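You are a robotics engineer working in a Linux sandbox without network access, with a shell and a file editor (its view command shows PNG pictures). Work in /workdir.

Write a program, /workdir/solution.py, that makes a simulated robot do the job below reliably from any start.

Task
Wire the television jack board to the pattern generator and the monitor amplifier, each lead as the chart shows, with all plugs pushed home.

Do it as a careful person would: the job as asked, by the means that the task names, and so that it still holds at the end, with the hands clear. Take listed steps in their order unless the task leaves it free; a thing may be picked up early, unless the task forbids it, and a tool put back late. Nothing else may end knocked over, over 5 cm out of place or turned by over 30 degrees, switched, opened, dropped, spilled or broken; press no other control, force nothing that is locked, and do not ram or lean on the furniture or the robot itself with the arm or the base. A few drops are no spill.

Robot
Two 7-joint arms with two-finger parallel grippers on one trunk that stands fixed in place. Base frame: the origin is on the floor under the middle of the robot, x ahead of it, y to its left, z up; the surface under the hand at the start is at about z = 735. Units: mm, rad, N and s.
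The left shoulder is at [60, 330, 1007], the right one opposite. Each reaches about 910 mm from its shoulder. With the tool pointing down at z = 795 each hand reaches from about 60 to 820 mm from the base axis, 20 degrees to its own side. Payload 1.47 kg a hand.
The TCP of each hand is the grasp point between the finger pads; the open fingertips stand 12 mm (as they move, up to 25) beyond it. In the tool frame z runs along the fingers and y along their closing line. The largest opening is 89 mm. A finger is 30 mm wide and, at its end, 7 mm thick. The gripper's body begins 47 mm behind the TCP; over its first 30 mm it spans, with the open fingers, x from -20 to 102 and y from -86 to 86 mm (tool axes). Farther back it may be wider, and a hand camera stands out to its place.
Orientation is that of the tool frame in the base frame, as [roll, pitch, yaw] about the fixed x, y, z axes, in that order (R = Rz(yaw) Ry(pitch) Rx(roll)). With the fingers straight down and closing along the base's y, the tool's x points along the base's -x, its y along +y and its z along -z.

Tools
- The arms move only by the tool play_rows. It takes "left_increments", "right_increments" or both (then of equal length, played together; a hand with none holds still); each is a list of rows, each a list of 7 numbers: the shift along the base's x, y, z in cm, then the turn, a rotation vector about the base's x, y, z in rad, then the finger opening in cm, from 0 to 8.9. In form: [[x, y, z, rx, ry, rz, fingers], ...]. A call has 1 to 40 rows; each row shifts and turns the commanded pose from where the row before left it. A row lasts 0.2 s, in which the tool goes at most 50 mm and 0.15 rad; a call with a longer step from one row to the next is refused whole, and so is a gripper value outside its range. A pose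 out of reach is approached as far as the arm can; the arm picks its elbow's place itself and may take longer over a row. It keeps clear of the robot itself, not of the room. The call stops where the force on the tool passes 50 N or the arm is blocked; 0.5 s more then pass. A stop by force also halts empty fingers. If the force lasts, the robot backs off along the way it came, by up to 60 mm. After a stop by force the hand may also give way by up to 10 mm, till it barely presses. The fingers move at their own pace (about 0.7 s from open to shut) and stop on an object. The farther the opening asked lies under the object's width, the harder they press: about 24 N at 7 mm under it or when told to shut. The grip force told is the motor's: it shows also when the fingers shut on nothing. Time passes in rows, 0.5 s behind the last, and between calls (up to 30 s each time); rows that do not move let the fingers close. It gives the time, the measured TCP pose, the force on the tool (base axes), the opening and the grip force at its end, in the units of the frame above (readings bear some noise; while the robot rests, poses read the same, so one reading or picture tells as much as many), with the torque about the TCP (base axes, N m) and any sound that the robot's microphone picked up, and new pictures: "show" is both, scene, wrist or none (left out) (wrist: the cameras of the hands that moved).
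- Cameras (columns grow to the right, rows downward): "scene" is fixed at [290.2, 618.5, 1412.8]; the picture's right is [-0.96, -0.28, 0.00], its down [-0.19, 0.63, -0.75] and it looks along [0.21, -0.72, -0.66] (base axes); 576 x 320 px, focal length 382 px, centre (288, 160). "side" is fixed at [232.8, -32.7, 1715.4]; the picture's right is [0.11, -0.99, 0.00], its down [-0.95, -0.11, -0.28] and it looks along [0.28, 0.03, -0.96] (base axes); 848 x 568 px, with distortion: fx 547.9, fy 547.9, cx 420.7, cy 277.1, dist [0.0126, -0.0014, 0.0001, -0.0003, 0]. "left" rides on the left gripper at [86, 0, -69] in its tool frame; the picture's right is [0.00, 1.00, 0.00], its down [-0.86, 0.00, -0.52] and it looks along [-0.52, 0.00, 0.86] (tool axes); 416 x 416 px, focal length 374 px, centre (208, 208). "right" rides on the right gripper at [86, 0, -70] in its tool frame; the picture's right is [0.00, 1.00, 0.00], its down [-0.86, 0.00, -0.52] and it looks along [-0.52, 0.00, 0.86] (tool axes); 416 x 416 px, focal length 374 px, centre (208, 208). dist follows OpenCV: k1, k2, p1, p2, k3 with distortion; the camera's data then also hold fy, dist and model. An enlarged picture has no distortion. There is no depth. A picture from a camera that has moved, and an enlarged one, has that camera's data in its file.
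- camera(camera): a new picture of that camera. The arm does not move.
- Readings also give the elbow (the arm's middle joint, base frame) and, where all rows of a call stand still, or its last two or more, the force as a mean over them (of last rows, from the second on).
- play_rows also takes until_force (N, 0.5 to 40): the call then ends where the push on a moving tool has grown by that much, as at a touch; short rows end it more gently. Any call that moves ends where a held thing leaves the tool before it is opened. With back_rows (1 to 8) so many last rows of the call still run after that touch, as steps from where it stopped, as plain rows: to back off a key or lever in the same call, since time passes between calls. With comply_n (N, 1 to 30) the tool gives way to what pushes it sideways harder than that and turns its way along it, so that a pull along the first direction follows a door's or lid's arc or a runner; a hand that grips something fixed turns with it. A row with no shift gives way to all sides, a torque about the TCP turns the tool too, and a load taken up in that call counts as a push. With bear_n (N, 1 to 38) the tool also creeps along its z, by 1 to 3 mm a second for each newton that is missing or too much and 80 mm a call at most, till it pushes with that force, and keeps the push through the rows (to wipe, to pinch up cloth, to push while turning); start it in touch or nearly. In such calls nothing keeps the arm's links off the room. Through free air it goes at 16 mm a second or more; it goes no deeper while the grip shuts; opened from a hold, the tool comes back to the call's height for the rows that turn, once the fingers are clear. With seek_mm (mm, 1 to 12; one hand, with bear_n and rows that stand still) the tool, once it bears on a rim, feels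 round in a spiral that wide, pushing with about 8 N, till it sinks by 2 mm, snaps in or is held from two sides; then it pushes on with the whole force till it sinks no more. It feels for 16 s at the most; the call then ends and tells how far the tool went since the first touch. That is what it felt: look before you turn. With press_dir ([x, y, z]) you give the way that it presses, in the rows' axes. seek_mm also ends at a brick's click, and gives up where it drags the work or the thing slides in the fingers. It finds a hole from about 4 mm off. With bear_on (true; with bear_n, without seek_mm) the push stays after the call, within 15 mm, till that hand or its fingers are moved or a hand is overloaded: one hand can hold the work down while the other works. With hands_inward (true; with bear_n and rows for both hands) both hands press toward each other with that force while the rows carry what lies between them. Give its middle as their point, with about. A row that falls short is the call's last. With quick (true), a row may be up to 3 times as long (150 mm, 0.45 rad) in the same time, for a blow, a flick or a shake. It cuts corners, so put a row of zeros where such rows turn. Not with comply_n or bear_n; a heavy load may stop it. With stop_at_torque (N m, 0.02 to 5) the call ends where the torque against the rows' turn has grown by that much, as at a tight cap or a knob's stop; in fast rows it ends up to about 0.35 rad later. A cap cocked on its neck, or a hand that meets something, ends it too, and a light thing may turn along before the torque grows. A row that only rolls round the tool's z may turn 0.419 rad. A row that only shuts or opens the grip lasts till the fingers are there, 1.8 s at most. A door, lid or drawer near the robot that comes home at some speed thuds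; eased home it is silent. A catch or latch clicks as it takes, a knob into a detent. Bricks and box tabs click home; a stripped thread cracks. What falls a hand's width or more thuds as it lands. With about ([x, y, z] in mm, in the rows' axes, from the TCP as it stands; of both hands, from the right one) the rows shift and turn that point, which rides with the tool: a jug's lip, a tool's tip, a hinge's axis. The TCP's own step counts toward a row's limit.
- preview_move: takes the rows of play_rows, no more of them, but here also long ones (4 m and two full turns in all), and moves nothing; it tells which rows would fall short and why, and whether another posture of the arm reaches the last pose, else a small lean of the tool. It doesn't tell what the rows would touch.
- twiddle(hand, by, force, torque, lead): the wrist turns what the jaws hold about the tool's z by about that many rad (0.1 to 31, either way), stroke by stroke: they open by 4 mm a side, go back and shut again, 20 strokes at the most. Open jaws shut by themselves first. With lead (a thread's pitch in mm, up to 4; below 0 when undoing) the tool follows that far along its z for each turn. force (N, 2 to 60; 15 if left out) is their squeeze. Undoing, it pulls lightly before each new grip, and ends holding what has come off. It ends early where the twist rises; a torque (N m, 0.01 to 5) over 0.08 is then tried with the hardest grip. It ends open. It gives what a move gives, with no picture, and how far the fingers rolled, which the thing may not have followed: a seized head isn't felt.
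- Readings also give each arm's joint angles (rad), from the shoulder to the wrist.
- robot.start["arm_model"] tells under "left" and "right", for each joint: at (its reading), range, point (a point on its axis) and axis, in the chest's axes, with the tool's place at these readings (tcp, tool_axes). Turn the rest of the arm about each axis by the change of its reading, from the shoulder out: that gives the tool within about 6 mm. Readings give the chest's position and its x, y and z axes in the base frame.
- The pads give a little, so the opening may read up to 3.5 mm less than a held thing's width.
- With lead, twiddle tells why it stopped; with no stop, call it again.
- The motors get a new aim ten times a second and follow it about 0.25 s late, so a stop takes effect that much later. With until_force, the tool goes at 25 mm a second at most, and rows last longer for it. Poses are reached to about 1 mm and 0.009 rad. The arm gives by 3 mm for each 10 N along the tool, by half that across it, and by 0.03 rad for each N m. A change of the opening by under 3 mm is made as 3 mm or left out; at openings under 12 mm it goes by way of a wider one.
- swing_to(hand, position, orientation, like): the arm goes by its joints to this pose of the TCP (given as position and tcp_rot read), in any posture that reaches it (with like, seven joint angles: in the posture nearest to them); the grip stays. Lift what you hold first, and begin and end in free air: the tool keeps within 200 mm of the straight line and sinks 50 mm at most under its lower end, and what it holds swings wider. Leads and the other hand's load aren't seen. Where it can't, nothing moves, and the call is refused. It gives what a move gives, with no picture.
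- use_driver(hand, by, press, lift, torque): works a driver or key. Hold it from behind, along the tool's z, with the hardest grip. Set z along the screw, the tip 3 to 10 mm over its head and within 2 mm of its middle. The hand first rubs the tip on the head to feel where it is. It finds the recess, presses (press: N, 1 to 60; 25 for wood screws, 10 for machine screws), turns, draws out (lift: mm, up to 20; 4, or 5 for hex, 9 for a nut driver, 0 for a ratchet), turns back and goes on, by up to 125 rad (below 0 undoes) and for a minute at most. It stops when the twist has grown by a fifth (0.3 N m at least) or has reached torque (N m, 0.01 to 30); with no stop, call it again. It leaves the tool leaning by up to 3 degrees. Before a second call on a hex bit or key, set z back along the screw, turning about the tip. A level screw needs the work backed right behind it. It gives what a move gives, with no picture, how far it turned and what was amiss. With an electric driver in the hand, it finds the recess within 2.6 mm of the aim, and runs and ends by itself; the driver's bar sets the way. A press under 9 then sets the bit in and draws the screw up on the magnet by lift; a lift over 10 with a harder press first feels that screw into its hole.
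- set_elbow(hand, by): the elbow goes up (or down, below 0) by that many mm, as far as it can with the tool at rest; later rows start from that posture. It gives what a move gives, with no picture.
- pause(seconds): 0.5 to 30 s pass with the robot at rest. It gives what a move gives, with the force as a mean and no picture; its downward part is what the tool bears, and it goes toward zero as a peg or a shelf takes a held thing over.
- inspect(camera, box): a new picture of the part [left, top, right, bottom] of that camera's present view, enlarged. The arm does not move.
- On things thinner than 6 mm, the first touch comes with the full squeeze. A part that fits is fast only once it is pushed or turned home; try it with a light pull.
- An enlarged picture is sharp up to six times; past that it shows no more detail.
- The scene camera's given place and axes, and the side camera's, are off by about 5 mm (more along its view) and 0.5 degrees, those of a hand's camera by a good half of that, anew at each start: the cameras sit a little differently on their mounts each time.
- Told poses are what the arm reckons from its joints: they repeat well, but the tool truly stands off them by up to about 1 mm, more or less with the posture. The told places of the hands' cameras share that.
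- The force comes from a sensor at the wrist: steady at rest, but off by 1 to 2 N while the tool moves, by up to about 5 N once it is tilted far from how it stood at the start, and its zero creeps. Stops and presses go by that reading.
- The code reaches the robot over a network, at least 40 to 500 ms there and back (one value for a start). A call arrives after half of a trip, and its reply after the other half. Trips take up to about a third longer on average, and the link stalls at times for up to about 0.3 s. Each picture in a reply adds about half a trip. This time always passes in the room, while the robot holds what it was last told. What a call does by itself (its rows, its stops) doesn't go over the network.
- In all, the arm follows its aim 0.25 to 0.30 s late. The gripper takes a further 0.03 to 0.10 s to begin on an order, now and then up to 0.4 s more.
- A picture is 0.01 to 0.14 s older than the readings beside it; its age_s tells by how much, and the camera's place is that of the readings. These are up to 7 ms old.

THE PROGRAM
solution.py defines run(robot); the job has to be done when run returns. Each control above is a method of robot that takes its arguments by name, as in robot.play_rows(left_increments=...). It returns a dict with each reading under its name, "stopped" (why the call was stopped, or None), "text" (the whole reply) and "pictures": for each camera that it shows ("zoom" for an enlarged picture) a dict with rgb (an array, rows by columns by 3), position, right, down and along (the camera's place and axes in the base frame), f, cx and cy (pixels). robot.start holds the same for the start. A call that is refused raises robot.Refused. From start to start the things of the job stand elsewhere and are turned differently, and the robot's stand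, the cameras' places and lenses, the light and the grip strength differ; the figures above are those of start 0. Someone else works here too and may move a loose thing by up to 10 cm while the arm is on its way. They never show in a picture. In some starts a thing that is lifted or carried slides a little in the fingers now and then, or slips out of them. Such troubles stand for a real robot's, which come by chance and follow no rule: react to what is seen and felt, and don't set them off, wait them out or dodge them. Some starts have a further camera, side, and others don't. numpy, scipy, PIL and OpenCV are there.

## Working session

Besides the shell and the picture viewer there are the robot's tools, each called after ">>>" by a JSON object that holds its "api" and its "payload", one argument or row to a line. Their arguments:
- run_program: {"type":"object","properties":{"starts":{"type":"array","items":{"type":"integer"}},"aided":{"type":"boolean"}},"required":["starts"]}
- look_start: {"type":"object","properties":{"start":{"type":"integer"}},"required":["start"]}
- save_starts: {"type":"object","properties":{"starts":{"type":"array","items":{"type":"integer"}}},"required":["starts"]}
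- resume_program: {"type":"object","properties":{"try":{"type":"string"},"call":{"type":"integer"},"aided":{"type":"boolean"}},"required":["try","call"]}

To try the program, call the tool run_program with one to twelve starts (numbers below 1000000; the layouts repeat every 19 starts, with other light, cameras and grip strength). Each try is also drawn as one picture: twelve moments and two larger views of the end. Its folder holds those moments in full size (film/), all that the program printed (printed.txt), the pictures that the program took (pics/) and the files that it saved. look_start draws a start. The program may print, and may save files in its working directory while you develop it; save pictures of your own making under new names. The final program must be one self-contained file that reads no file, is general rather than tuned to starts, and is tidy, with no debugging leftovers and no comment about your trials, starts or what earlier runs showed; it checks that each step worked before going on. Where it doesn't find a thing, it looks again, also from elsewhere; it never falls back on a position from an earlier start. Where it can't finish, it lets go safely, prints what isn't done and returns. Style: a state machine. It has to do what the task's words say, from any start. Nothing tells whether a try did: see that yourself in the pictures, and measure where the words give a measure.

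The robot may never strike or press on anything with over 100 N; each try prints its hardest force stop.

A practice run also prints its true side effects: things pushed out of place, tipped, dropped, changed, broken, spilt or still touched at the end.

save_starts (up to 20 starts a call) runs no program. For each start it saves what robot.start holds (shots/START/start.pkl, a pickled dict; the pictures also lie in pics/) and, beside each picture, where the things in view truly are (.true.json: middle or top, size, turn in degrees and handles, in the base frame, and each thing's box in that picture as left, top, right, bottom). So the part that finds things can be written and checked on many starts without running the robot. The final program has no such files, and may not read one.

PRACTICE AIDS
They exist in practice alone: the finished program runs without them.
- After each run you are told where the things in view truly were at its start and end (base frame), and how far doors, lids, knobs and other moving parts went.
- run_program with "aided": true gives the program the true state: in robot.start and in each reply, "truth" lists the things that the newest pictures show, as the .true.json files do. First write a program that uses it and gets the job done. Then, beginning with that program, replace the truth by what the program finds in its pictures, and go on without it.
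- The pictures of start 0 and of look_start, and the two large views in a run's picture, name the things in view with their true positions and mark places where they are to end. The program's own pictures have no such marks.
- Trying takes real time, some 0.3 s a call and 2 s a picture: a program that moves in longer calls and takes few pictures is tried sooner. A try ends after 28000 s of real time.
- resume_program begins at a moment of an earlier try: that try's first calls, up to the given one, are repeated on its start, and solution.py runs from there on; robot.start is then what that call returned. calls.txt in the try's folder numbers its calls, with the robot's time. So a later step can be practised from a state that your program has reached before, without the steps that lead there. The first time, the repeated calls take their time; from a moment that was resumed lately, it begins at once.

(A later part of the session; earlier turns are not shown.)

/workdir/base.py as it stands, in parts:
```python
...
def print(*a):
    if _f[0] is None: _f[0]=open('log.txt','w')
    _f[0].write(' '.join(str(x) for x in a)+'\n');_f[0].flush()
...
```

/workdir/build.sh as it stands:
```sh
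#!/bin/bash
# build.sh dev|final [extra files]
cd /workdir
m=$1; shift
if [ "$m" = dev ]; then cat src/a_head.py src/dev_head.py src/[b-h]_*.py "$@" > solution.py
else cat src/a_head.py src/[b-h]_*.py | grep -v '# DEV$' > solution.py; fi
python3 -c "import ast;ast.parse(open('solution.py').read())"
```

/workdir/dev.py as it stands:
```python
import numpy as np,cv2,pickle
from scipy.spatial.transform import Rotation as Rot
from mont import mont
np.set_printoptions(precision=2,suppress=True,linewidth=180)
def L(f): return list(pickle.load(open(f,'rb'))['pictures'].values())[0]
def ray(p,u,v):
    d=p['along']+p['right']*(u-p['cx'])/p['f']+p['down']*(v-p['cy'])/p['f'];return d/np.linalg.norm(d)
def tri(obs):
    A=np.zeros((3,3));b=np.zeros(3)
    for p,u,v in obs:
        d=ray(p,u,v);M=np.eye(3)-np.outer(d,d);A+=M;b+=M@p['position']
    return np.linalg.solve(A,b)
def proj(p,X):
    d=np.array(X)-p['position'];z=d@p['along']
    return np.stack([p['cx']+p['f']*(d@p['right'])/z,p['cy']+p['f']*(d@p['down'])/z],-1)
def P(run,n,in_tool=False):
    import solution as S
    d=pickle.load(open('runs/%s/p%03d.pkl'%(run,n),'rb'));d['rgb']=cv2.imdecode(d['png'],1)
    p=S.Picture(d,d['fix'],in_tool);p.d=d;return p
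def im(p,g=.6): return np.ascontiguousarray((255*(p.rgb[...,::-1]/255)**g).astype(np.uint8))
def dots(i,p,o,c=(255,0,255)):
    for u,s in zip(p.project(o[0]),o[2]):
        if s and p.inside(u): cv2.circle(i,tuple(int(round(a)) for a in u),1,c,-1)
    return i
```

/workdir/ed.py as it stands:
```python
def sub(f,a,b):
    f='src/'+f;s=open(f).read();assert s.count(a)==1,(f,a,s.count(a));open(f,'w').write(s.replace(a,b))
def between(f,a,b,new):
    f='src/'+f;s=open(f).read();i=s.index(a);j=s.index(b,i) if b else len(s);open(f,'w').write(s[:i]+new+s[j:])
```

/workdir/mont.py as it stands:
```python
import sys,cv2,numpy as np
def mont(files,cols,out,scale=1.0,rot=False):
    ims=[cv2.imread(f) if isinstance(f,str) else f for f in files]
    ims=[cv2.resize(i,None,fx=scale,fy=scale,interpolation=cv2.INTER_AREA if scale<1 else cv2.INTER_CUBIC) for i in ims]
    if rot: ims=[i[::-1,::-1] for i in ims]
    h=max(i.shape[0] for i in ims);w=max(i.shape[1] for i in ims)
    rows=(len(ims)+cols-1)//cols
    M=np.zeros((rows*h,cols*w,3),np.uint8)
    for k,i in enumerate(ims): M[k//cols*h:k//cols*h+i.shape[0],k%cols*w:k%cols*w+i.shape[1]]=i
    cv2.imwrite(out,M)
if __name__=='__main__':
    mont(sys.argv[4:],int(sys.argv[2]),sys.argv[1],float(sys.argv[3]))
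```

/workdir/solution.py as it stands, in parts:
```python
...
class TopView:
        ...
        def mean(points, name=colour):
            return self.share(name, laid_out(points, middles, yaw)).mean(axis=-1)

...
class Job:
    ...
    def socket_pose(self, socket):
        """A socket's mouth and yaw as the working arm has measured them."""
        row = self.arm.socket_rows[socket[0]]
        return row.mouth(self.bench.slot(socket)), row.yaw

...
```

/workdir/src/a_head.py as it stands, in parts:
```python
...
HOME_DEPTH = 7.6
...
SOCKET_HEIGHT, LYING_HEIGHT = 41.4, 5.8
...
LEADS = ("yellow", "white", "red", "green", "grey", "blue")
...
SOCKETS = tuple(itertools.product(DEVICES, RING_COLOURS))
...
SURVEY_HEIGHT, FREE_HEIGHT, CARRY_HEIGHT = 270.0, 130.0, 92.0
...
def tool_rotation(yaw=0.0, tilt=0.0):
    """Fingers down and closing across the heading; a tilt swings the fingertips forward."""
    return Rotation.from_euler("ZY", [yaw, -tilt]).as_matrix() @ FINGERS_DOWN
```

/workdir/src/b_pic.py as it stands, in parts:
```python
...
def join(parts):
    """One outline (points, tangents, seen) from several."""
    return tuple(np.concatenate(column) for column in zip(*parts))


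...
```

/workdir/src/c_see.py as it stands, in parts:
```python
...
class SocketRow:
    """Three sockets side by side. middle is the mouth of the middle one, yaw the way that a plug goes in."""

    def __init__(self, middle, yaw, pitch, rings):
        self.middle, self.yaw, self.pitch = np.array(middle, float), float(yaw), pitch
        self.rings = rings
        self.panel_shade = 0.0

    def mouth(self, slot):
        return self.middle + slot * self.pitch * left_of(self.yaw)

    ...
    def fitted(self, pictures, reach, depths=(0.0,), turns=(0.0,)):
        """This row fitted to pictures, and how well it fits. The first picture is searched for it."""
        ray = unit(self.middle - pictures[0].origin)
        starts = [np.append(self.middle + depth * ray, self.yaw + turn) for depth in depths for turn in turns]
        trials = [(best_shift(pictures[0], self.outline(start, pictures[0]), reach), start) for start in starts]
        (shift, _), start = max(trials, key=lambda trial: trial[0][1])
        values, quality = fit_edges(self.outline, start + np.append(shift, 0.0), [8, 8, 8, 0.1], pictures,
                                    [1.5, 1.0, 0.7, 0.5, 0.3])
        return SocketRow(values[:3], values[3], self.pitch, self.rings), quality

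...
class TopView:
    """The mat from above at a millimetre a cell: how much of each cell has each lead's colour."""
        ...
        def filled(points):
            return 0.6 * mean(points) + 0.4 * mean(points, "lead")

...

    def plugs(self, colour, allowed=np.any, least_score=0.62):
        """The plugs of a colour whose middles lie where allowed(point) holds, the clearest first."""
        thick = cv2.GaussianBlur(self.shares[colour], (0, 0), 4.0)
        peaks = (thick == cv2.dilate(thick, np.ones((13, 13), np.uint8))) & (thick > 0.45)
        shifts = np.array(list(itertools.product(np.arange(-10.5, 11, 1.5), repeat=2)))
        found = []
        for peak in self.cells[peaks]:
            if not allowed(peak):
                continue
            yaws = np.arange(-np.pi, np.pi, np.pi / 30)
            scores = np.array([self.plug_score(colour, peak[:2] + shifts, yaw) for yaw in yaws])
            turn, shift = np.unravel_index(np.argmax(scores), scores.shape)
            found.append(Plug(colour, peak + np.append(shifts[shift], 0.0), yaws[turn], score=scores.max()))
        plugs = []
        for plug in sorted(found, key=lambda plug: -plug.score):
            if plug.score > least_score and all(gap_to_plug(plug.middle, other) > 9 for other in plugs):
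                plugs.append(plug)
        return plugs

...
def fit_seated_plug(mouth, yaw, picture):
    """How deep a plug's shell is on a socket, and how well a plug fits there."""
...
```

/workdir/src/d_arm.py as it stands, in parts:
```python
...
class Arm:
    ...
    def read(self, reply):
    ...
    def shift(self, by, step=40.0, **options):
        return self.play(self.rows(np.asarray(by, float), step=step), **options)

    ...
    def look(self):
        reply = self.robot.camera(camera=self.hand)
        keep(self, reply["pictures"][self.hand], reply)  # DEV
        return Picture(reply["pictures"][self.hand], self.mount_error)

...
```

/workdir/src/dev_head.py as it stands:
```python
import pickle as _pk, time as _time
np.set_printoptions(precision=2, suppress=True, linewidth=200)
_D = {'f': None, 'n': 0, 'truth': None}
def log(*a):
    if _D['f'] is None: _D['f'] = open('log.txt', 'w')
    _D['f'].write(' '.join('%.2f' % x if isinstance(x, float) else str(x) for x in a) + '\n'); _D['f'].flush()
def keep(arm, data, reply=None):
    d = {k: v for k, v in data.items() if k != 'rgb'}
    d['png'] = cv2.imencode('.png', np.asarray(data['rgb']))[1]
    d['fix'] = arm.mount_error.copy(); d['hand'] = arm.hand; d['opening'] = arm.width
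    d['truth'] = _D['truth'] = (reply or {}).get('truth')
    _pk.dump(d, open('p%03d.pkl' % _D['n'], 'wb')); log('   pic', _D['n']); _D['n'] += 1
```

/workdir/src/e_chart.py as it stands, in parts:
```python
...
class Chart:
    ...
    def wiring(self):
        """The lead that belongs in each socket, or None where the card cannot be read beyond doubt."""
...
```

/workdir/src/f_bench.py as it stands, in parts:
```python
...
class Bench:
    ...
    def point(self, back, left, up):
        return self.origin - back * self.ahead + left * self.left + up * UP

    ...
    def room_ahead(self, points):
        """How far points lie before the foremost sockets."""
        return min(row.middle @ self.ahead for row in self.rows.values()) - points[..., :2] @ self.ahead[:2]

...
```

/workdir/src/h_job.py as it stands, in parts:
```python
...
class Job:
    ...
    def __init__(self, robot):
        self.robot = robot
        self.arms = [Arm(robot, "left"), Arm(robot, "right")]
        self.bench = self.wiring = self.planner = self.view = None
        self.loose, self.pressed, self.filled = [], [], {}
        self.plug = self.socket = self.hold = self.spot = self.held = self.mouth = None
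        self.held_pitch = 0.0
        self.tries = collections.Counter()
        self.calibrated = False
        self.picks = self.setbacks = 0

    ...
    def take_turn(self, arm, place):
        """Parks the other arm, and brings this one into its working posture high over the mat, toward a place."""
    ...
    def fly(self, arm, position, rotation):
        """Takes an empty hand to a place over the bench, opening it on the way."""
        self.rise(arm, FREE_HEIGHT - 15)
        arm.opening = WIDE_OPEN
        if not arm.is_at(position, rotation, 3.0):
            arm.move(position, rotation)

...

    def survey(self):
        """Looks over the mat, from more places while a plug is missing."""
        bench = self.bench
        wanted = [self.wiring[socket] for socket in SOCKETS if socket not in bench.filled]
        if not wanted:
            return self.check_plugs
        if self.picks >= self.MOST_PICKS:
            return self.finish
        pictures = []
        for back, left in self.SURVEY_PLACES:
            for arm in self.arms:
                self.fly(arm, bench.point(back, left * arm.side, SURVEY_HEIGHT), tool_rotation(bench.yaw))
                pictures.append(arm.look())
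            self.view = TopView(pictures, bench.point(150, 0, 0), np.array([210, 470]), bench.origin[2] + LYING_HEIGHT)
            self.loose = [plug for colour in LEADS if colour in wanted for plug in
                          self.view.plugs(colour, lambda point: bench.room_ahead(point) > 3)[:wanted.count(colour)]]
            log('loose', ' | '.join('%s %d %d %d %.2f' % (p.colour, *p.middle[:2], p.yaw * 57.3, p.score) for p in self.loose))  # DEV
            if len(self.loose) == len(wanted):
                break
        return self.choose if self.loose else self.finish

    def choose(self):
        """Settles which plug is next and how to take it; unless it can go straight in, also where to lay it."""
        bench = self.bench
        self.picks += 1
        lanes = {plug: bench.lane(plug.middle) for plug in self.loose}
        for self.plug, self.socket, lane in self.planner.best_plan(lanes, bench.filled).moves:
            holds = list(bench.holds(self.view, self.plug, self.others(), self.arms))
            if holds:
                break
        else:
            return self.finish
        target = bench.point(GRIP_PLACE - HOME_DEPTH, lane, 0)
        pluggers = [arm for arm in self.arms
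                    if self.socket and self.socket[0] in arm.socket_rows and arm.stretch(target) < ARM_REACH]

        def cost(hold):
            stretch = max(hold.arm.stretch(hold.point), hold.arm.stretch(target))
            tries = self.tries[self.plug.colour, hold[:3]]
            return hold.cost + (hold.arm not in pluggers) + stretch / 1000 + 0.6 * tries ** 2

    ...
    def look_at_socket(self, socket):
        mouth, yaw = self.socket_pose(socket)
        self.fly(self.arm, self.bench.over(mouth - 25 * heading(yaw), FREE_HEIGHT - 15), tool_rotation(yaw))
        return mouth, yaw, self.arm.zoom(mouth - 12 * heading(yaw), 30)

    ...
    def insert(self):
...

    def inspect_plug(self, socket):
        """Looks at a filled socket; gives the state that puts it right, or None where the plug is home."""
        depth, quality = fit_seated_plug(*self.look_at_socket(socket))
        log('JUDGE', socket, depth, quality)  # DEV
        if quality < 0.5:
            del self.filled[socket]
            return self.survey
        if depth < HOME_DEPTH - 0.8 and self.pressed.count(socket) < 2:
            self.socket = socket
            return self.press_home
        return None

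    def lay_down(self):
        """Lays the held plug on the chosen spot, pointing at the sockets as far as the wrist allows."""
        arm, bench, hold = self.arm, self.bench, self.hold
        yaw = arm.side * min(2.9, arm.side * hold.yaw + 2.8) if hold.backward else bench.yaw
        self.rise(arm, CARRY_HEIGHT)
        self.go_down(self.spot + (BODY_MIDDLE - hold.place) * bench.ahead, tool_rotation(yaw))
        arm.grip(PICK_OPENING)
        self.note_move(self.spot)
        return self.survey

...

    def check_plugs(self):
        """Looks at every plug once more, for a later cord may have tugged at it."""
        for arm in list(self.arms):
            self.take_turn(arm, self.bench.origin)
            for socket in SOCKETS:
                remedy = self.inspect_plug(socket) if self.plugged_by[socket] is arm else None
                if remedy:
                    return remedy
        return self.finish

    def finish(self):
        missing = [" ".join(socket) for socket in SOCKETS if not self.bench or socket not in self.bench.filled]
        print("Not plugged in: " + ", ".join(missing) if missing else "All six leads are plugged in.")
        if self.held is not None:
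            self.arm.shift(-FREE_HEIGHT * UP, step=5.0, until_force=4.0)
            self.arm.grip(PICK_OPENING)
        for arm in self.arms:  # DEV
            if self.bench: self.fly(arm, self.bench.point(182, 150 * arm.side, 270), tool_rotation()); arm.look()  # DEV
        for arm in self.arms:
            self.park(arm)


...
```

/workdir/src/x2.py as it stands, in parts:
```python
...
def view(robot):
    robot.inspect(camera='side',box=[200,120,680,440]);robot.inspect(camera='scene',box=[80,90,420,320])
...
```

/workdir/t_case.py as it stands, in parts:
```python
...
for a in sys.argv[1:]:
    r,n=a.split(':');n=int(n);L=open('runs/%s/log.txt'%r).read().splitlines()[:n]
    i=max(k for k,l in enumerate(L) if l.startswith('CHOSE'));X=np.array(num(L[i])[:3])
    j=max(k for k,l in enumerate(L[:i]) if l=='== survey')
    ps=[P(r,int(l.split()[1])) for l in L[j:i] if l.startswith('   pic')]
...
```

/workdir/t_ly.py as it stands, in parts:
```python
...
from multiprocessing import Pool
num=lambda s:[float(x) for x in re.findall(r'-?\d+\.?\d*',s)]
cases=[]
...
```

```bash
cd /workdir && cat > /tmp/e2.py <<'EOF'
from ed import *
sub('c_see.py','''    def __init__(self, middle, yaw, pitch, rings):
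        self.middle, self.yaw, self.pitch = np.array(middle, float), float(yaw), pitch
        self.rings = rings
        self.panel_shade = 0.0
''','''    def __init__(self, middle, yaw, pitch, rings, panel_shade=0.0):
        self.middle, self.yaw, self.pitch = np.array(middle, float), float(yaw), pitch
        self.rings, self.panel_shade = rings, panel_shade
''')
sub('c_see.py','return SocketRow(values[:3], values[3], self.pitch, self.rings), quality','return SocketRow(values[:3], values[3], self.pitch, self.rings, self.panel_shade), quality')
between('h_job.py','    def survey(self):','    def choose(self):','''    def find_plugs(self, wanted, least_room, least_score):
        """The loose plugs of the wanted colours that lie at least so far before the sockets."""
        def is_loose(point):
            seated = [self.bench.mouth(socket) for socket in self.filled if self.wiring[socket] == colour]
            beside_seated = any(abs((mouth - point) @ self.bench.left) < 45 for mouth in seated)
            return self.bench.room_ahead(point) > (3 if beside_seated else least_room)

        plugs = []
        for colour in sorted(set(wanted), key=LEADS.index):
            plugs += self.view.plugs(colour, is_loose, least_score)[:wanted.count(colour)]
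        log('loose', ' | '.join('%s %d %d %d %.2f' % (p.colour, *p.middle[:2], p.yaw * 57.3, p.score) for p in plugs))  # DEV
        return plugs

    def survey(self):
        """Looks over the mat, from more places while a plug is missing."""
        bench = self.bench
        wanted = [self.wiring[socket] for socket in SOCKETS if socket not in self.filled]
        if not wanted or self.picks >= self.MOST_PICKS or any(arm.heard_pop for arm in self.arms):
            return self.check_plugs
        pictures = []
        for back, left in self.SURVEY_PLACES:
            for arm in self.arms:
                self.fly(arm, bench.point(back, left * arm.side, SURVEY_HEIGHT), tool_rotation(bench.yaw))
                pictures.append(arm.look())
            self.view = TopView(pictures, bench.point(150, 0, 0), np.array([210, 470]), bench.origin[2] + LYING_HEIGHT)
            self.loose = self.find_plugs(wanted, 3, 0.62)
            if len(self.loose) == len(wanted):
                return self.choose
        self.loose = self.find_plugs(wanted, -20, 0.62) or self.find_plugs(wanted, -20, 0.45)
        return self.choose if self.loose else self.check_plugs

''')
sub('h_job.py','''            if holds:
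                break
        else:
            return self.finish
''','''            if holds:
                break
        else:
            return self.check_plugs
''')
between('h_job.py','    def inspect_plug(self, socket):','    def lay_down(self):','''    def inspect_plug(self, socket):
        """Looks at a filled socket; gives the state that puts it right, or None where nothing is to be done."""
        depth, quality = fit_seated_plug(*self.look_at_socket(socket))
        log('JUDGE', socket, depth, quality)  # DEV
        self.home.discard(socket)
        if quality < 0.5:
            del self.filled[socket]
            return self.survey
        if depth > HOME_DEPTH - 0.8:
            self.home.add(socket)
        elif self.pressed.count(socket) < 2:
            self.socket = socket
            return self.press_home
        return None

''')
sub('h_job.py','''        self.loose, self.pressed, self.filled = [], [], {}
''','''        self.loose, self.pressed, self.filled, self.home = [], [], {}, set()
''')
between('h_job.py','    def check_plugs(self):',"        if self.held is not None:\n            self.arm.shift(-FREE",'''    def check_plugs(self):
        """Looks at every plug once more, at the end or after a pop, for a cord may have tugged at it."""
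        for arm in list(self.arms):
            self.take_turn(arm, self.bench.origin)
            for socket in SOCKETS:
                remedy = self.inspect_plug(socket) if self.filled.get(socket) is arm else None
                if remedy:
                    return remedy
        work_goes_on = any(arm.heard_pop for arm in self.arms)
        for arm in self.arms:
            arm.heard_pop = False
        return self.survey if work_goes_on else self.finish

    def finish(self):
        missing = [" ".join(socket) for socket in SOCKETS if socket not in self.home]
        print("No plug is home in: " + ", ".join(missing) if missing else "All twelve plugs are home.")
''')
EOF
python3 - <<'EOF'
import sys; sys.path.insert(0,'/workdir')
exec(open('/tmp/e2.py').read())
EOF
./build.sh dev; grep -n "loose\|pop" runs/014_start14/log.txt | tail -22 | cut -c1-200
```

```text
1200:loose white 572 -3 12 1.00 | red 574 171 0 0.98
1241:loose white 592 69 42 0.99 | red 576 171 0 0.99
1273:loose white 591 69 42 1.00 | red 556 135 0 1.00
1341:loose white 585 66 42 1.00
1355:l t=1522.6 [512.   -5.4 781.8] [50.6  0.1 -0.2] F [ 0.9 -0.7  0.9] T [0.06, 0.15, 0.0] w 3.50 28.10 stopped in row 4 (left hand): the force on the tool changed by as much as was asked; the c {'he
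1363:loose white 581 57 42 1.00
1387:loose white 525 39 66 0.88
1411:loose white 525 38 66 0.88
1452:loose white 523 38 66 0.88
1492:loose white 459 11 102 0.87
1534:loose white 397 -24 126 0.88
1556:loose white 571 -85 24 0.63
1570:r t=1819.0 [536.1 -99.5 784.6] [19.6 -0.1 -0.2] F [-0.4  0.3  0.2] T [-0.08, -0.03, 0.0] w 2.00 28.20 stopped in row 3 (right hand): the force on the tool changed by as much as was asked; the  {'
1578:loose white 482 -123 -36 0.64
1620:loose white 595 -85 -6 0.68
1634:r t=1917.8 [541.7 -83.3 783.1] [11.4 -0.4  0.2] F [-0.3  0.3  0. ] T [-0.07, -0.02, 0.01] w 2.30 27.40 stopped in row 4 (right hand): the force on the tool changed by as much as was asked; the  {
1642:loose 
1647:loose white 312 -75 162 0.94
1669:loose 
1674:loose white 301 -90 168 0.99
1696:loose white 459 -117 -144 0.64
1718:loose white 459 -116 -144 0.64
```

```bash
cd /workdir && cat > t_rel.py <<'EOF'
import sys,re
from dev import *
import solution as S
num=lambda s:[float(x) for x in re.findall(r'-?\d+\.?\d*',s)]
V=[]
for a in sys.argv[1:]:
    r,n=a.split(':');n=int(n);L=open('runs/%s/log.txt'%r).read().splitlines()
    rows=np.array([num(l[l.index('['):])[:3] for l in L if l.startswith('measured')])
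    L=L[:n]
    i=max(k for k,l in enumerate(L) if l.startswith('loose'))
    j=max(k for k,l in enumerate(L[:i]) if l=='== survey')
    ps=[P(r,int(l.split()[1])) for l in L[j:i] if l.startswith('   pic')]
    o=rows.mean(0)
    v=S.TopView(ps,o-[150,0,0],np.array([210,470]),o[2]-41.4+5.8)
    print(a,len(ps),o)
    for c in S.LEADS:
        print('  ',c,' | '.join('%d %d %d %.2f'%(o[0]-p.middle[0],p.middle[1],p.yaw*57.3,p.score) for p in v.plugs(c,lambda p:o[0]-p[0]>-20,0.4)))
    V+= [im(p) for p in ps[:2]]
mont(V,4,'v/a.png')
EOF
python3 t_rel.py 014_start14:1643 014_start14:1719 013_start10:300 013_start11:300 013_start15:700
```

```text
014_start14:1643 2 [633.71 -78.74 788.09]
   yellow 
   white -19 -79 -6 0.77 | 168 -113 -144 0.62 | 58 -79 -168 0.58
   red 23 -88 -6 0.99 | 165 -135 -36 0.59
   green 
   grey 1 -281 0 0.75 | 0 -158 0 0.72 | 143 -221 144 0.55
   blue -26 -320 -6 0.80 | 150 -264 -138 0.55
014_start14:1719 2 [633.71 -78.74 788.09]
   yellow -26 114 0 0.93
   white -18 -77 6 0.76 | 173 -116 -144 0.67 | 52 -71 174 0.57
   red 21 -85 0 0.99 | 171 -140 -36 0.62 | 206 -112 138 0.59
   green 
   grey -4 -281 0 0.79 | -1 -158 0 0.72 | 150 -226 -144 0.53
   blue -25 -320 -6 0.83 | 146 -263 24 0.56
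013_start10:300 2 [584.28 -92.63 788.15]
   yellow 58 20 0 0.98 | 58 64 0 0.98
   white 60 -303 0 1.00 | 60 -259 0 1.00
   red 56 172 0 0.99 | 57 128 0 0.99
   green 60 -196 0 0.98
   grey 65 -44 -6 0.98 | -14 -274 90 0.75 | -3 -158 0 0.70 | -22 -342 -132 0.68
   blue 60 -367 0 1.00 | 60 -411 0 1.00
013_start11:300 2 [584.04 -42.75 788.36]
   yellow 56 69 0 0.98 | 56 114 0 0.97
   white 60 -255 0 1.00 | 61 -211 0 1.00
   red 55 222 0 0.99 | 54 178 0 0.99
   green 60 -147 0 0.99
   grey 63 7 0 0.99 | -14 -110 0 0.73 | -24 -283 162 0.73 | -12 -227 84 0.72 | -24 -244 150 0.69
   blue 61 -317 0 1.00 | 61 -361 0 1.00
013_start15:700 2 [684.42  18.99 788.35]
   yellow -27 262 0 0.92
   white 70 78 168 0.70 | 136 113 48 0.68 | 35 67 -180 0.65 | 26 226 -180 0.63 | 84 191 54 0.63 | 114 157 -138 0.62 | 61 209 -156 0.62 | 183 117 -174 0.55
   red 56 276 0 0.99 | 56 320 0 0.98
   green -22 -205 0 0.88
   grey 62 61 -48 0.91 | 127 114 156 0.73 | 1 -10 0 0.71 | 187 98 -150 0.56
   blue 61 -218 0 1.00 | 60 -262 0 1.00
```

View /workdir/v/a.png

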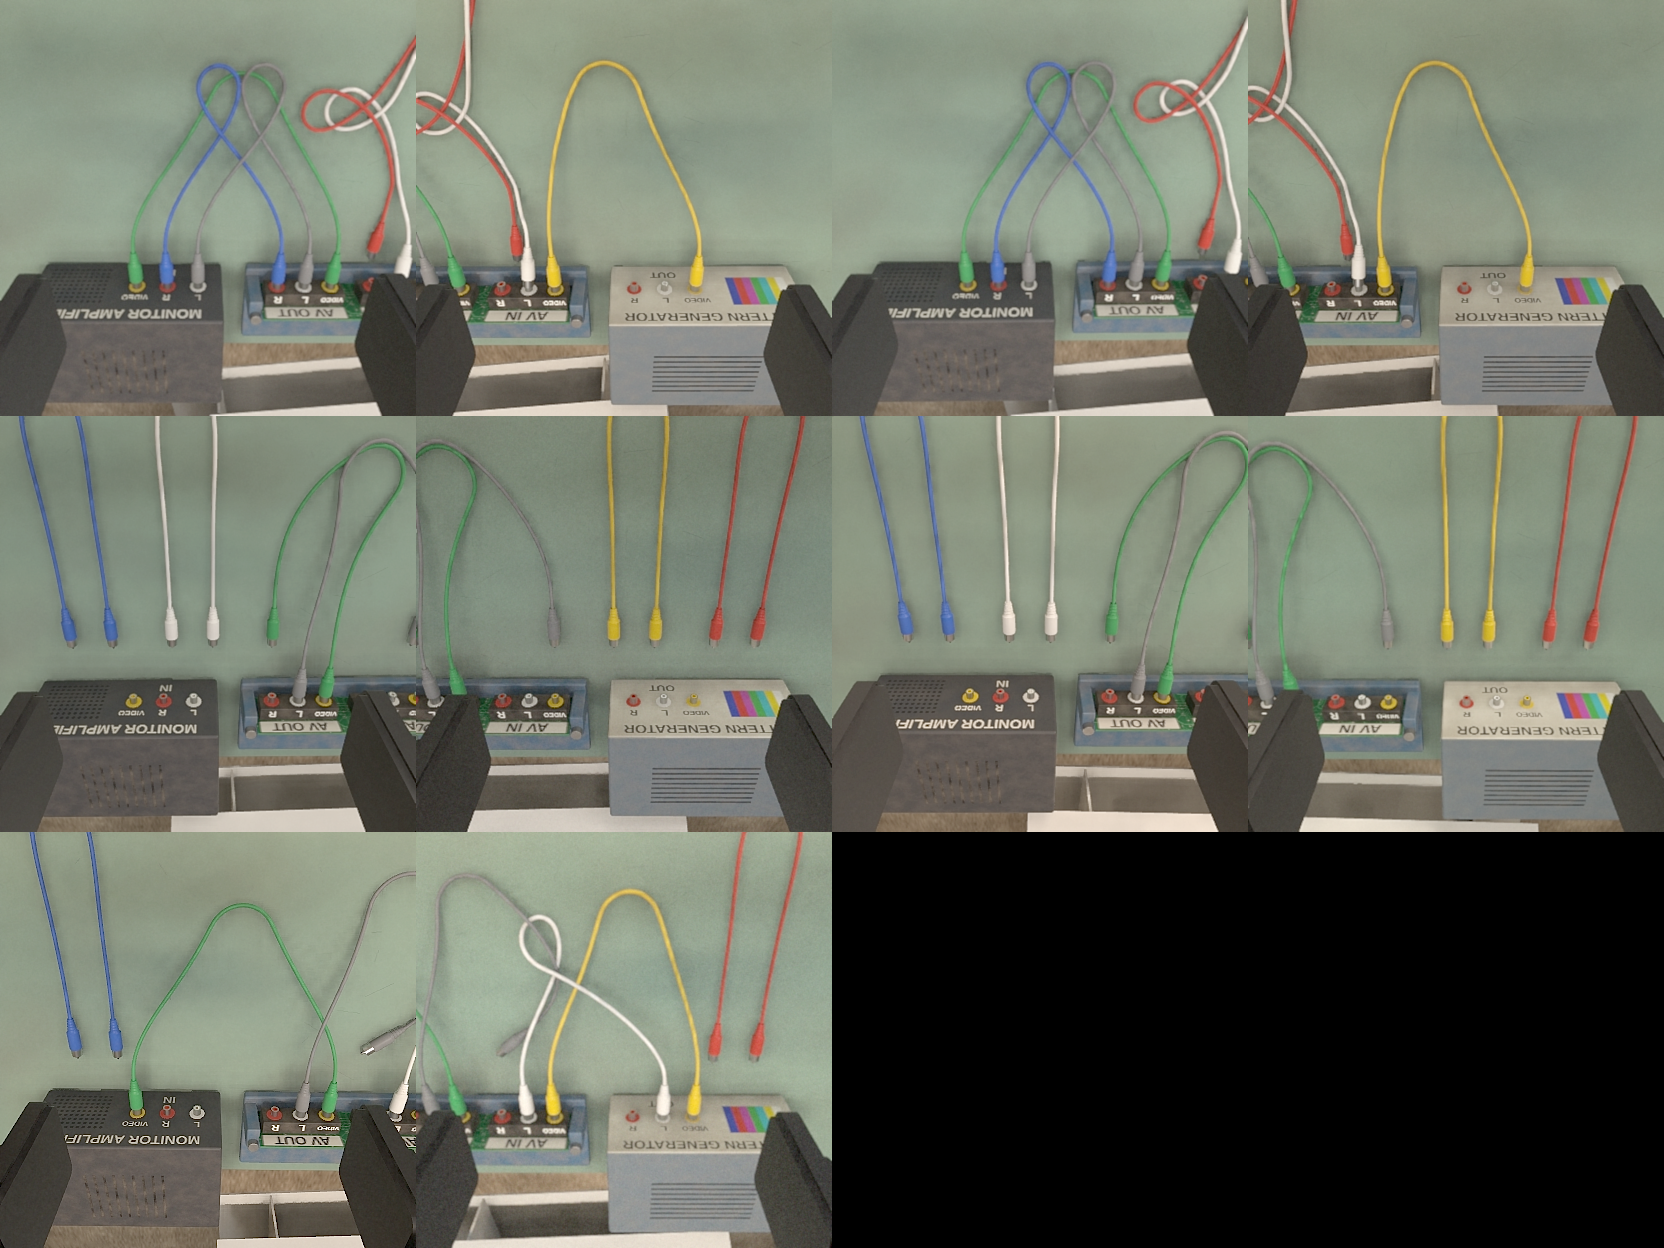

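```bash
cd /workdir && python3 - <<'EOF'
import glob,re,collections
for pat in ('runs/01[23]*','runs/014*'):
    H=collections.Counter()
    for d in glob.glob(pat):
        for l in open(d+'/log.txt'):
            if l.startswith('loose'):
                for p in l[6:].split('|'):
                    if p.strip():
                        s=float(p.split()[-1]); H[(int(s*20)/20)]+=1
                        if s<0.8 and '014' not in pat: print(d,p.strip())
    print(sorted(H.items()))
EOF
```

```text
[(0.8, 10), (0.85, 9), (0.9, 42), (0.95, 1006), (1.0, 908)]
[(0.6, 4), (0.65, 1), (0.75, 9), (0.8, 11), (0.85, 27), (0.9, 26), (0.95, 526), (1.0, 452)]
```

```bash
cd /workdir && python3 - <<'EOF'
from ed import *
sub('h_job.py','self.find_plugs(wanted, 3, 0.62)','self.find_plugs(wanted, least_room=3, least_score=0.72)')
sub('h_job.py','self.loose = self.find_plugs(wanted, -20, 0.62) or self.find_plugs(wanted, -20, 0.45)','self.loose = self.loose or self.find_plugs(wanted, least_room=-20, least_score=0.55)')
sub('c_see.py','least_score=0.62','least_score=0.55')
EOF
./build.sh dev
```

```text
(no output)
```

>>> {"api": "run_program", "payload": {
  "starts": [31,32,34,35,36,19,20,21]
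}}

```text
start 31: the program ran to its end; ended at 1593 s after 1025 calls; force stops 0; side effects: none; picture: runs/015_start31/film.png
truly, at the start (base frame, mm): yellow patch lead middle [448.0, 92.0, 748.0]; yellow patch plug middle [573.0, 114.0, 752.0], turned -90.0 degrees; yellow patch plug middle [573.0, 70.0, 752.0], turned -90.0 degrees; white patch lead middle [448.0, -232.0, 748.0]; white patch plug middle [572.0, -210.0, 752.0], turned -90.0 degrees; white patch plug middle [572.0, -254.0, 752.0], turned -90.0 degrees; red patch lead middle [448.0, 200.0, 748.0]; red patch plug middle [573.0, 222.0, 752.0], turned -90.0 degrees; red patch plug middle [573.0, 178.0, 752.0], turned -90.0 degrees; green patch lead middle [448.0, -124.0, 748.0]; green patch plug middle [572.0, -102.0, 752.0], turned -90.0 degrees; green patch plug middle [572.0, -146.0, 752.0], turned -90.0 degrees; grey patch lead middle [448.0, -16.0, 748.0]; grey patch plug middle [572.0, 6.0, 752.0], turned -90.0 degrees; grey patch plug middle [572.0, -38.0, 752.0], turned -90.0 degrees; blue patch lead middle [448.0, -340.0, 748.0]
truly, at the end (base frame, mm): yellow patch lead middle [508.0, 73.0, 764.0]; yellow patch plug middle [623.0, 155.0, 788.0], turned -90.0 degrees; yellow patch plug middle [623.0, 8.0, 788.0], turned -90.0 degrees; white patch lead middle [543.0, 0.0, 777.0]; white patch plug middle [623.0, -20.0, 788.0], turned -90.0 degrees; white patch plug middle [623.0, 123.0, 788.0], turned -90.0 degrees; red patch lead middle [530.0, -15.0, 784.0]; red patch plug middle [623.0, -48.0, 788.0], turned -90.0 degrees; red patch plug middle [623.0, 91.0, 788.0], turned -90.0 degrees; green patch lead middle [511.0, -192.0, 767.0]; green patch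 plug middle [623.0, -92.0, 788.0], turned -90.0 degrees; green patch plug middle [623.0, -295.0, 788.0], turned -90.0 degrees; grey patch lead middle [540.0, -129.0, 778.0]; grey patch plug middle [623.0, -231.0, 788.0], turned -90.0 degrees; grey patch plug middle [623.0, -120.0, 788.0], turned -90.0 degrees; blue patch lead middle [511.0, -208.0, 768.0]
All twelve plugs are home.

start 32: the program ran to its end; ended at 2042 s after 1394 calls; force stops 0; side effects: none; picture: runs/015_start32/film.png
truly, at the start (base frame, mm): yellow patch lead middle [448.0, 92.0, 748.0]; yellow patch plug middle [573.0, 114.0, 752.0], turned -90.0 degrees; yellow patch plug middle [573.0, 70.0, 752.0], turned -90.0 degrees; white patch lead middle [448.0, -232.0, 748.0]; white patch plug middle [572.0, -210.0, 752.0], turned -90.0 degrees; white patch plug middle [572.0, -254.0, 752.0], turned -90.0 degrees; red patch lead middle [448.0, 200.0, 748.0]; red patch plug middle [573.0, 222.0, 752.0], turned -90.0 degrees; red patch plug middle [573.0, 178.0, 752.0], turned -90.0 degrees; green patch lead middle [448.0, -124.0, 748.0]; green patch plug middle [572.0, -102.0, 752.0], turned -90.0 degrees; green patch plug middle [572.0, -146.0, 752.0], turned -90.0 degrees; grey patch lead middle [448.0, -16.0, 748.0]; grey patch plug middle [572.0, 6.0, 752.0], turned -90.0 degrees; grey patch plug middle [572.0, -38.0, 752.0], turned -90.0 degrees; blue patch lead middle [448.0, -340.0, 748.0]
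truly, at the end (base frame, mm): yellow patch lead middle [505.0, 84.0, 765.0]; yellow patch plug middle [623.0, 155.0, 788.0], turned -90.0 degrees; yellow patch plug middle [623.0, 8.0, 788.0], turned -90.0 degrees; white patch lead middle [519.0, 41.0, 765.0]; white patch plug middle [623.0, -20.0, 788.0], turned -90.0 degrees; white patch plug middle [623.0, 123.0, 788.0], turned -90.0 degrees; red patch lead middle [513.0, 26.0, 770.0]; red patch plug middle [623.0, -48.0, 788.0], turned -90.0 degrees; red patch plug middle [623.0, 91.0, 788.0], turned -90.0 degrees; green patch lead middle [516.0, -188.0, 761.0]; green patch plug middle [623.0, -92.0, 788.0], turned -90.0 degrees; green patch plug middle [623.0, -295.0, 788.0], turned -90.0 degrees; grey patch lead middle [474.0, -55.0, 758.0]; grey patch plug middle [547.0, 26.0, 753.0], turned -92.0 degrees; grey patch plug middle [619.0, -122.0, 783.0], turned -91.0 degrees; blue patch lead middle [511.0, -206.0, 768.0]
No plug is home in: AV OUT L, MONITOR L

start 34: the program ran to its end; ended at 1106 s after 711 calls; force stops 0; side effects: none; picture: runs/015_start34/film.png
truly, at the start (base frame, mm): yellow patch lead middle [498.0, 192.0, 748.0]; yellow patch plug middle [623.0, 214.0, 752.0], turned -90.0 degrees; yellow patch plug middle [623.0, 170.0, 752.0], turned -90.0 degrees; white patch lead middle [498.0, -132.0, 748.0]; white patch plug middle [622.0, -110.0, 752.0], turned -90.0 degrees; white patch plug middle [622.0, -154.0, 752.0], turned -90.0 degrees; red patch lead middle [498.0, 300.0, 748.0]; red patch plug middle [623.0, 322.0, 752.0], turned -90.0 degrees; red patch plug middle [623.0, 278.0, 752.0], turned -90.0 degrees; green patch lead middle [498.0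, -24.0, 748.0]; green patch plug middle [622.0, -2.0, 752.0], turned -90.0 degrees; green patch plug middle [622.0, -46.0, 752.0], turned -90.0 degrees; grey patch lead middle [498.0, 84.0, 748.0]; grey patch plug middle [623.0, 106.0, 752.0], turned -90.0 degrees; grey patch plug middle [623.0, 62.0, 752.0], turned -90.0 degrees; blue patch lead middle [498.0, -240.0, 748.0]
truly, at the end (base frame, mm): yellow patch lead middle [555.0, 184.0, 765.0]; yellow patch plug middle [673.0, 255.0, 788.0], turned -90.0 degrees; yellow patch plug middle [673.0, 108.0, 788.0], turned -90.0 degrees; white patch lead middle [596.0, 97.0, 774.0]; white patch plug middle [673.0, 80.0, 788.0], turned -90.0 degrees; white patch plug middle [673.0, 223.0, 788.0], turned -90.0 degrees; red patch lead middle [564.0, 124.0, 770.0]; red patch plug middle [673.0, 52.0, 788.0], turned -90.0 degrees; red patch plug middle [673.0, 191.0, 788.0], turned -90.0 degrees; green patch lead middle [562.0, -92.0, 765.0]; green patch plug middle [673.0, 8.0, 788.0], turned -90.0 degrees; green patch plug middle [673.0, -195.0, 788.0], turned -90.0 degrees; grey patch lead middle [590.0, -23.0, 773.0]; grey patch plug middle [673.0, -131.0, 788.0], turned -90.0 degrees; grey patch plug middle [673.0, -20.0, 788.0], turned -90.0 degrees; blue patch lead middle [561.0, -108.0, 768.0]
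All twelve plugs are home.

start 35: the program ran to its end; ended at 1147 s after 725 calls; force stops 0; side effects: av jack board tipped; av jack board was pushed out of place; picture: runs/015_start35/film.png
truly, at the start (base frame, mm): yellow patch lead middle [498.0, 142.0, 748.0]; yellow patch plug middle [623.0, 164.0, 752.0], turned -90.0 degrees; yellow patch plug middle [623.0, 120.0, 752.0], turned -90.0 degrees; white patch lead middle [498.0, -182.0, 748.0]; white patch plug middle [622.0, -160.0, 752.0], turned -90.0 degrees; white patch plug middle [622.0, -204.0, 752.0], turned -90.0 degrees; red patch lead middle [498.0, 250.0, 748.0]; red patch plug middle [623.0, 272.0, 752.0], turned -90.0 degrees; red patch plug middle [623.0, 228.0, 752.0], turned -90.0 degrees; green patch lead middle [498.0, -74.0, 748.0]; green patch plug middle [622.0, -52.0, 752.0], turned -90.0 degrees; green patch plug middle [622.0, -96.0, 752.0], turned -90.0 degrees; grey patch lead middle [498.0, 34.0, 748.0]; grey patch plug middle [623.0, 56.0, 752.0], turned -90.0 degrees; grey patch plug middle [622.0, 12.0, 752.0], turned -90.0 degrees; blue patch lead middle [498.0, -290.0, 748.0]
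truly, at the end (base frame, mm): yellow patch lead middle [527.0, 154.0, 792.0]; yellow patch plug middle [673.0, 205.0, 788.0], turned -90.0 degrees; yellow patch plug middle [540.0, 122.0, 794.0], turned -11.0 degrees; white patch lead middle [549.0, 177.0, 795.0]; white patch plug middle [568.0, 114.0, 798.0], turned -12.0 degrees; white patch plug middle [519.0, 33.0, 789.0], turned -6.0 degrees; red patch lead middle [540.0, 164.0, 762.0]; red patch plug middle [626.0, 275.0, 752.0], turned -47.0 degrees; red patch plug middle [673.0, 141.0, 788.0], turned -90.0 degrees; green patch lead middle [633.0, -54.0, 800.0]; green patch plug middle [639.0, 103.0, 794.0], turned -11.0 degrees; green patch plug middle [673.0, -245.0, 788.0], turned -90.0 degrees; grey patch lead middle [569.0, 109.0, 829.0]; grey patch plug middle [581.0, -22.0, 760.0], turned -9.0 degrees; grey patch plug middle [666.0, 97.0, 794.0], turned -11.0 degrees; blue patch lead middle [639.0, -45.0, 806.0]
No plug is home in: GENERATOR L, AV IN VIDEO, AV IN L, AV IN R, AV OUT VIDEO, AV OUT L, AV OUT R, MONITOR L

start 36: the program ran to its end; ended at 1328 s after 901 calls; force stops 0; side effects: none; picture: runs/015_start36/film.png
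truly, at the start (base frame, mm): yellow patch lead middle [495.0, 195.0, 748.0]; yellow patch plug middle [619.0, 218.0, 752.0], turned -90.0 degrees; yellow patch plug middle [620.0, 174.0, 752.0], turned -90.0 degrees; white patch lead middle [496.0, -129.0, 748.0]; white patch plug middle [621.0, -106.0, 752.0], turned -90.0 degrees; white patch plug middle [621.0, -150.0, 752.0], turned -90.0 degrees; red patch lead middle [494.0, 303.0, 748.0]; red patch plug middle [619.0, 326.0, 752.0], turned -90.0 degrees; red patch plug middle [619.0, 282.0, 752.0], turned -90.0 degrees; green patch lead middle [496.0, -21.0, 748.0]; green patch plug middle [620.0, 2.0, 752.0], turned -90.0 degrees; green patch plug middle [621.0, -42.0, 752.0], turned -90.0 degrees; grey patch lead middle [495.0, 87.0, 748.0]; grey patch plug middle [620.0, 110.0, 752.0], turned -90.0 degrees; grey patch plug middle [620.0, 66.0, 752.0], turned -90.0 degrees; blue patch lead middle [497.0, -237.0, 748.0]
truly, at the end (base frame, mm): yellow patch lead middle [550.0, 206.0, 765.0]; yellow patch plug middle [669.0, 259.0, 788.0], turned -90.0 degrees; yellow patch plug middle [668.0, 134.0, 788.0], turned -101.0 degrees; white patch lead middle [556.0, 162.0, 764.0]; white patch plug middle [663.0, 106.0, 788.0], turned -101.0 degrees; white patch plug middle [670.0, 227.0, 788.0], turned -90.0 degrees; red patch lead middle [551.0, 149.0, 773.0]; red patch plug middle [658.0, 79.0, 788.0], turned -101.0 degrees; red patch plug middle [670.0, 195.0, 788.0], turned -90.0 degrees; green patch lead middle [554.0, -79.0, 766.0]; green patch plug middle [650.0, 35.0, 788.0], turned -100.0 degrees; green patch plug middle [671.0, -191.0, 788.0], turned -90.0 degrees; grey patch lead middle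 [495.0, 77.0, 767.0]; grey patch plug middle [525.0, 157.0, 757.0], turned 170.0 degrees; grey patch plug middle [643.0, 6.0, 784.0], turned -102.0 degrees; blue patch lead middle [545.0, -113.0, 761.0]
No plug is home in: AV IN VIDEO, AV IN L, AV IN R, AV OUT VIDEO, AV OUT L, AV OUT R, MONITOR L

start 19: the program ran to its end; ended at 949 s after 715 calls; force stops 0; side effects: none; picture: runs/015_start19/film.png
truly, at the start (base frame, mm): yellow patch lead middle [398.0, 142.0, 748.0]; yellow patch plug middle [522.0, 164.0, 752.0], turned -90.0 degrees; yellow patch plug middle [522.0, 120.0, 752.0], turned -90.0 degrees; white patch lead middle [398.0, -182.0, 748.0]; white patch plug middle [522.0, -160.0, 752.0], turned -90.0 degrees; white patch plug middle [522.0, -204.0, 752.0], turned -90.0 degrees; red patch lead middle [398.0, 250.0, 748.0]; red patch plug middle [522.0, 272.0, 752.0], turned -90.0 degrees; red patch plug middle [522.0, 228.0, 752.0], turned -90.0 degrees; green patch lead middle [398.0, -74.0, 748.0]; green patch plug middle [522.0, -52.0, 752.0], turned -90.0 degrees; green patch plug middle [522.0, -96.0, 752.0], turned -90.0 degrees; grey patch lead middle [398.0, 34.0, 748.0]; grey patch plug middle [522.0, 56.0, 752.0], turned -90.0 degrees; grey patch plug middle [522.0, 12.0, 752.0], turned -90.0 degrees; blue patch lead middle [398.0, -290.0, 748.0]
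truly, at the end (base frame, mm): yellow patch lead middle [455.0, 134.0, 766.0]; yellow patch plug middle [573.0, 205.0, 788.0], turned -90.0 degrees; yellow patch plug middle [573.0, 58.0, 788.0], turned -90.0 degrees; white patch lead middle [465.0, 98.0, 767.0]; white patch plug middle [573.0, 30.0, 788.0], turned -90.0 degrees; white patch plug middle [573.0, 173.0, 788.0], turned -90.0 degrees; red patch lead middle [464.0, 73.0, 770.0]; red patch plug middle [573.0, 2.0, 788.0], turned -90.0 degrees; red patch plug middle [573.0, 141.0, 788.0], turned -90.0 degrees; green patch lead middle [461.0, -141.0, 767.0]; green patch plug middle [573.0, -42.0, 788.0], turned -90.0 degrees; green patch plug middle [573.0, -245.0, 788.0], turned -90.0 degrees; grey patch lead middle [460.0, -124.0, 769.0]; grey patch plug middle [573.0, -181.0, 788.0], turned -90.0 degrees; grey patch plug middle [573.0, -70.0, 788.0], turned -90.0 degrees; blue patch lead middle [461.0, -158.0, 768.0]
All twelve plugs are home.

start 20: the program ran to its end; ended at 896 s after 722 calls; force stops 0; side effects: none; picture: runs/015_start20/film.png
truly, at the start (base frame, mm): yellow patch lead middle [398.0, 192.0, 748.0]; yellow patch plug middle [523.0, 214.0, 752.0], turned -90.0 degrees; yellow patch plug middle [523.0, 170.0, 752.0], turned -90.0 degrees; white patch lead middle [398.0, -132.0, 748.0]; white patch plug middle [522.0, -110.0, 752.0], turned -90.0 degrees; white patch plug middle [522.0, -154.0, 752.0], turned -90.0 degrees; red patch lead middle [398.0, 300.0, 748.0]; red patch plug middle [523.0, 322.0, 752.0], turned -90.0 degrees; red patch plug middle [523.0, 278.0, 752.0], turned -90.0 degrees; green patch lead middle [398.0, -24.0, 748.0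]; green patch plug middle [522.0, -2.0, 752.0], turned -90.0 degrees; green patch plug middle [522.0, -46.0, 752.0], turned -90.0 degrees; grey patch lead middle [398.0, 84.0, 748.0]; grey patch plug middle [523.0, 106.0, 752.0], turned -90.0 degrees; grey patch plug middle [523.0, 62.0, 752.0], turned -90.0 degrees; blue patch lead middle [398.0, -240.0, 748.0]
truly, at the end (base frame, mm): yellow patch lead middle [455.0, 185.0, 766.0]; yellow patch plug middle [573.0, 255.0, 788.0], turned -90.0 degrees; yellow patch plug middle [573.0, 108.0, 788.0], turned -90.0 degrees; white patch lead middle [465.0, 148.0, 768.0]; white patch plug middle [573.0, 80.0, 788.0], turned -90.0 degrees; white patch plug middle [573.0, 223.0, 788.0], turned -90.0 degrees; red patch lead middle [464.0, 122.0, 770.0]; red patch plug middle [573.0, 52.0, 788.0], turned -90.0 degrees; red patch plug middle [573.0, 191.0, 788.0], turned -90.0 degrees; green patch lead middle [461.0, -91.0, 767.0]; green patch plug middle [573.0, 8.0, 788.0], turned -90.0 degrees; green patch plug middle [573.0, -195.0, 788.0], turned -90.0 degrees; grey patch lead middle [460.0, -74.0, 769.0]; grey patch plug middle [573.0, -131.0, 788.0], turned -90.0 degrees; grey patch plug middle [573.0, -20.0, 788.0], turned -90.0 degrees; blue patch lead middle [461.0, -108.0, 768.0]
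All twelve plugs are home.

start 21: the program ran to its end; ended at 1735 s after 1220 calls; force stops 0; side effects: none; picture: runs/015_start21/film.png
truly, at the start (base frame, mm): yellow patch lead middle [498.0, 192.0, 748.0]; yellow patch plug middle [623.0, 214.0, 752.0], turned -90.0 degrees; yellow patch plug middle [623.0, 170.0, 752.0], turned -90.0 degrees; white patch lead middle [498.0, -132.0, 748.0]; white patch plug middle [622.0, -110.0, 752.0], turned -90.0 degrees; white patch plug middle [622.0, -154.0, 752.0], turned -90.0 degrees; red patch lead middle [498.0, 300.0, 748.0]; red patch plug middle [623.0, 322.0, 752.0], turned -90.0 degrees; red patch plug middle [623.0, 278.0, 752.0], turned -90.0 degrees; green patch lead middle [498.0, -24.0, 748.0]; green patch plug middle [622.0, -2.0, 752.0], turned -90.0 degrees; green patch plug middle [622.0, -46.0, 752.0], turned -90.0 degrees; grey patch lead middle [498.0, 84.0, 748.0]; grey patch plug middle [623.0, 106.0, 752.0], turned -90.0 degrees; grey patch plug middle [623.0, 62.0, 752.0], turned -90.0 degrees; blue patch lead middle [498.0, -240.0, 748.0]
truly, at the end (base frame, mm): yellow patch lead middle [514.0, 137.0, 769.0]; yellow patch plug middle [673.0, 255.0, 788.0], turned -90.0 degrees; yellow patch plug middle [519.0, 41.0, 798.0], turned -57.0 degrees; white patch lead middle [531.0, -40.0, 763.0]; white patch plug middle [534.0, 18.0, 792.0], turned -57.0 degrees; white patch plug middle [525.0, -31.0, 758.0], turned -58.0 degrees; red patch lead middle [544.0, 206.0, 760.0]; red patch plug middle [626.0, 324.0, 752.0], turned -41.0 degrees; red patch plug middle [673.0, 191.0, 788.0], turned -90.0 degrees; green patch lead middle [521.0, -132.0, 784.0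]; green patch plug middle [573.0, -43.0, 792.0], turned -57.0 degrees; green patch plug middle [672.0, -196.0, 788.0], turned -90.0 degrees; grey patch lead middle [536.0, -105.0, 771.0]; grey patch plug middle [604.0, 47.0, 752.0], turned -31.0 degrees; grey patch plug middle [589.0, -66.0, 791.0], turned -57.0 degrees; blue patch lead middle [530.0, -145.0, 768.0]
No plug is home in: GENERATOR L, AV IN VIDEO, AV IN L, AV IN R, AV OUT VIDEO, AV OUT L, AV OUT R, MONITOR L
```

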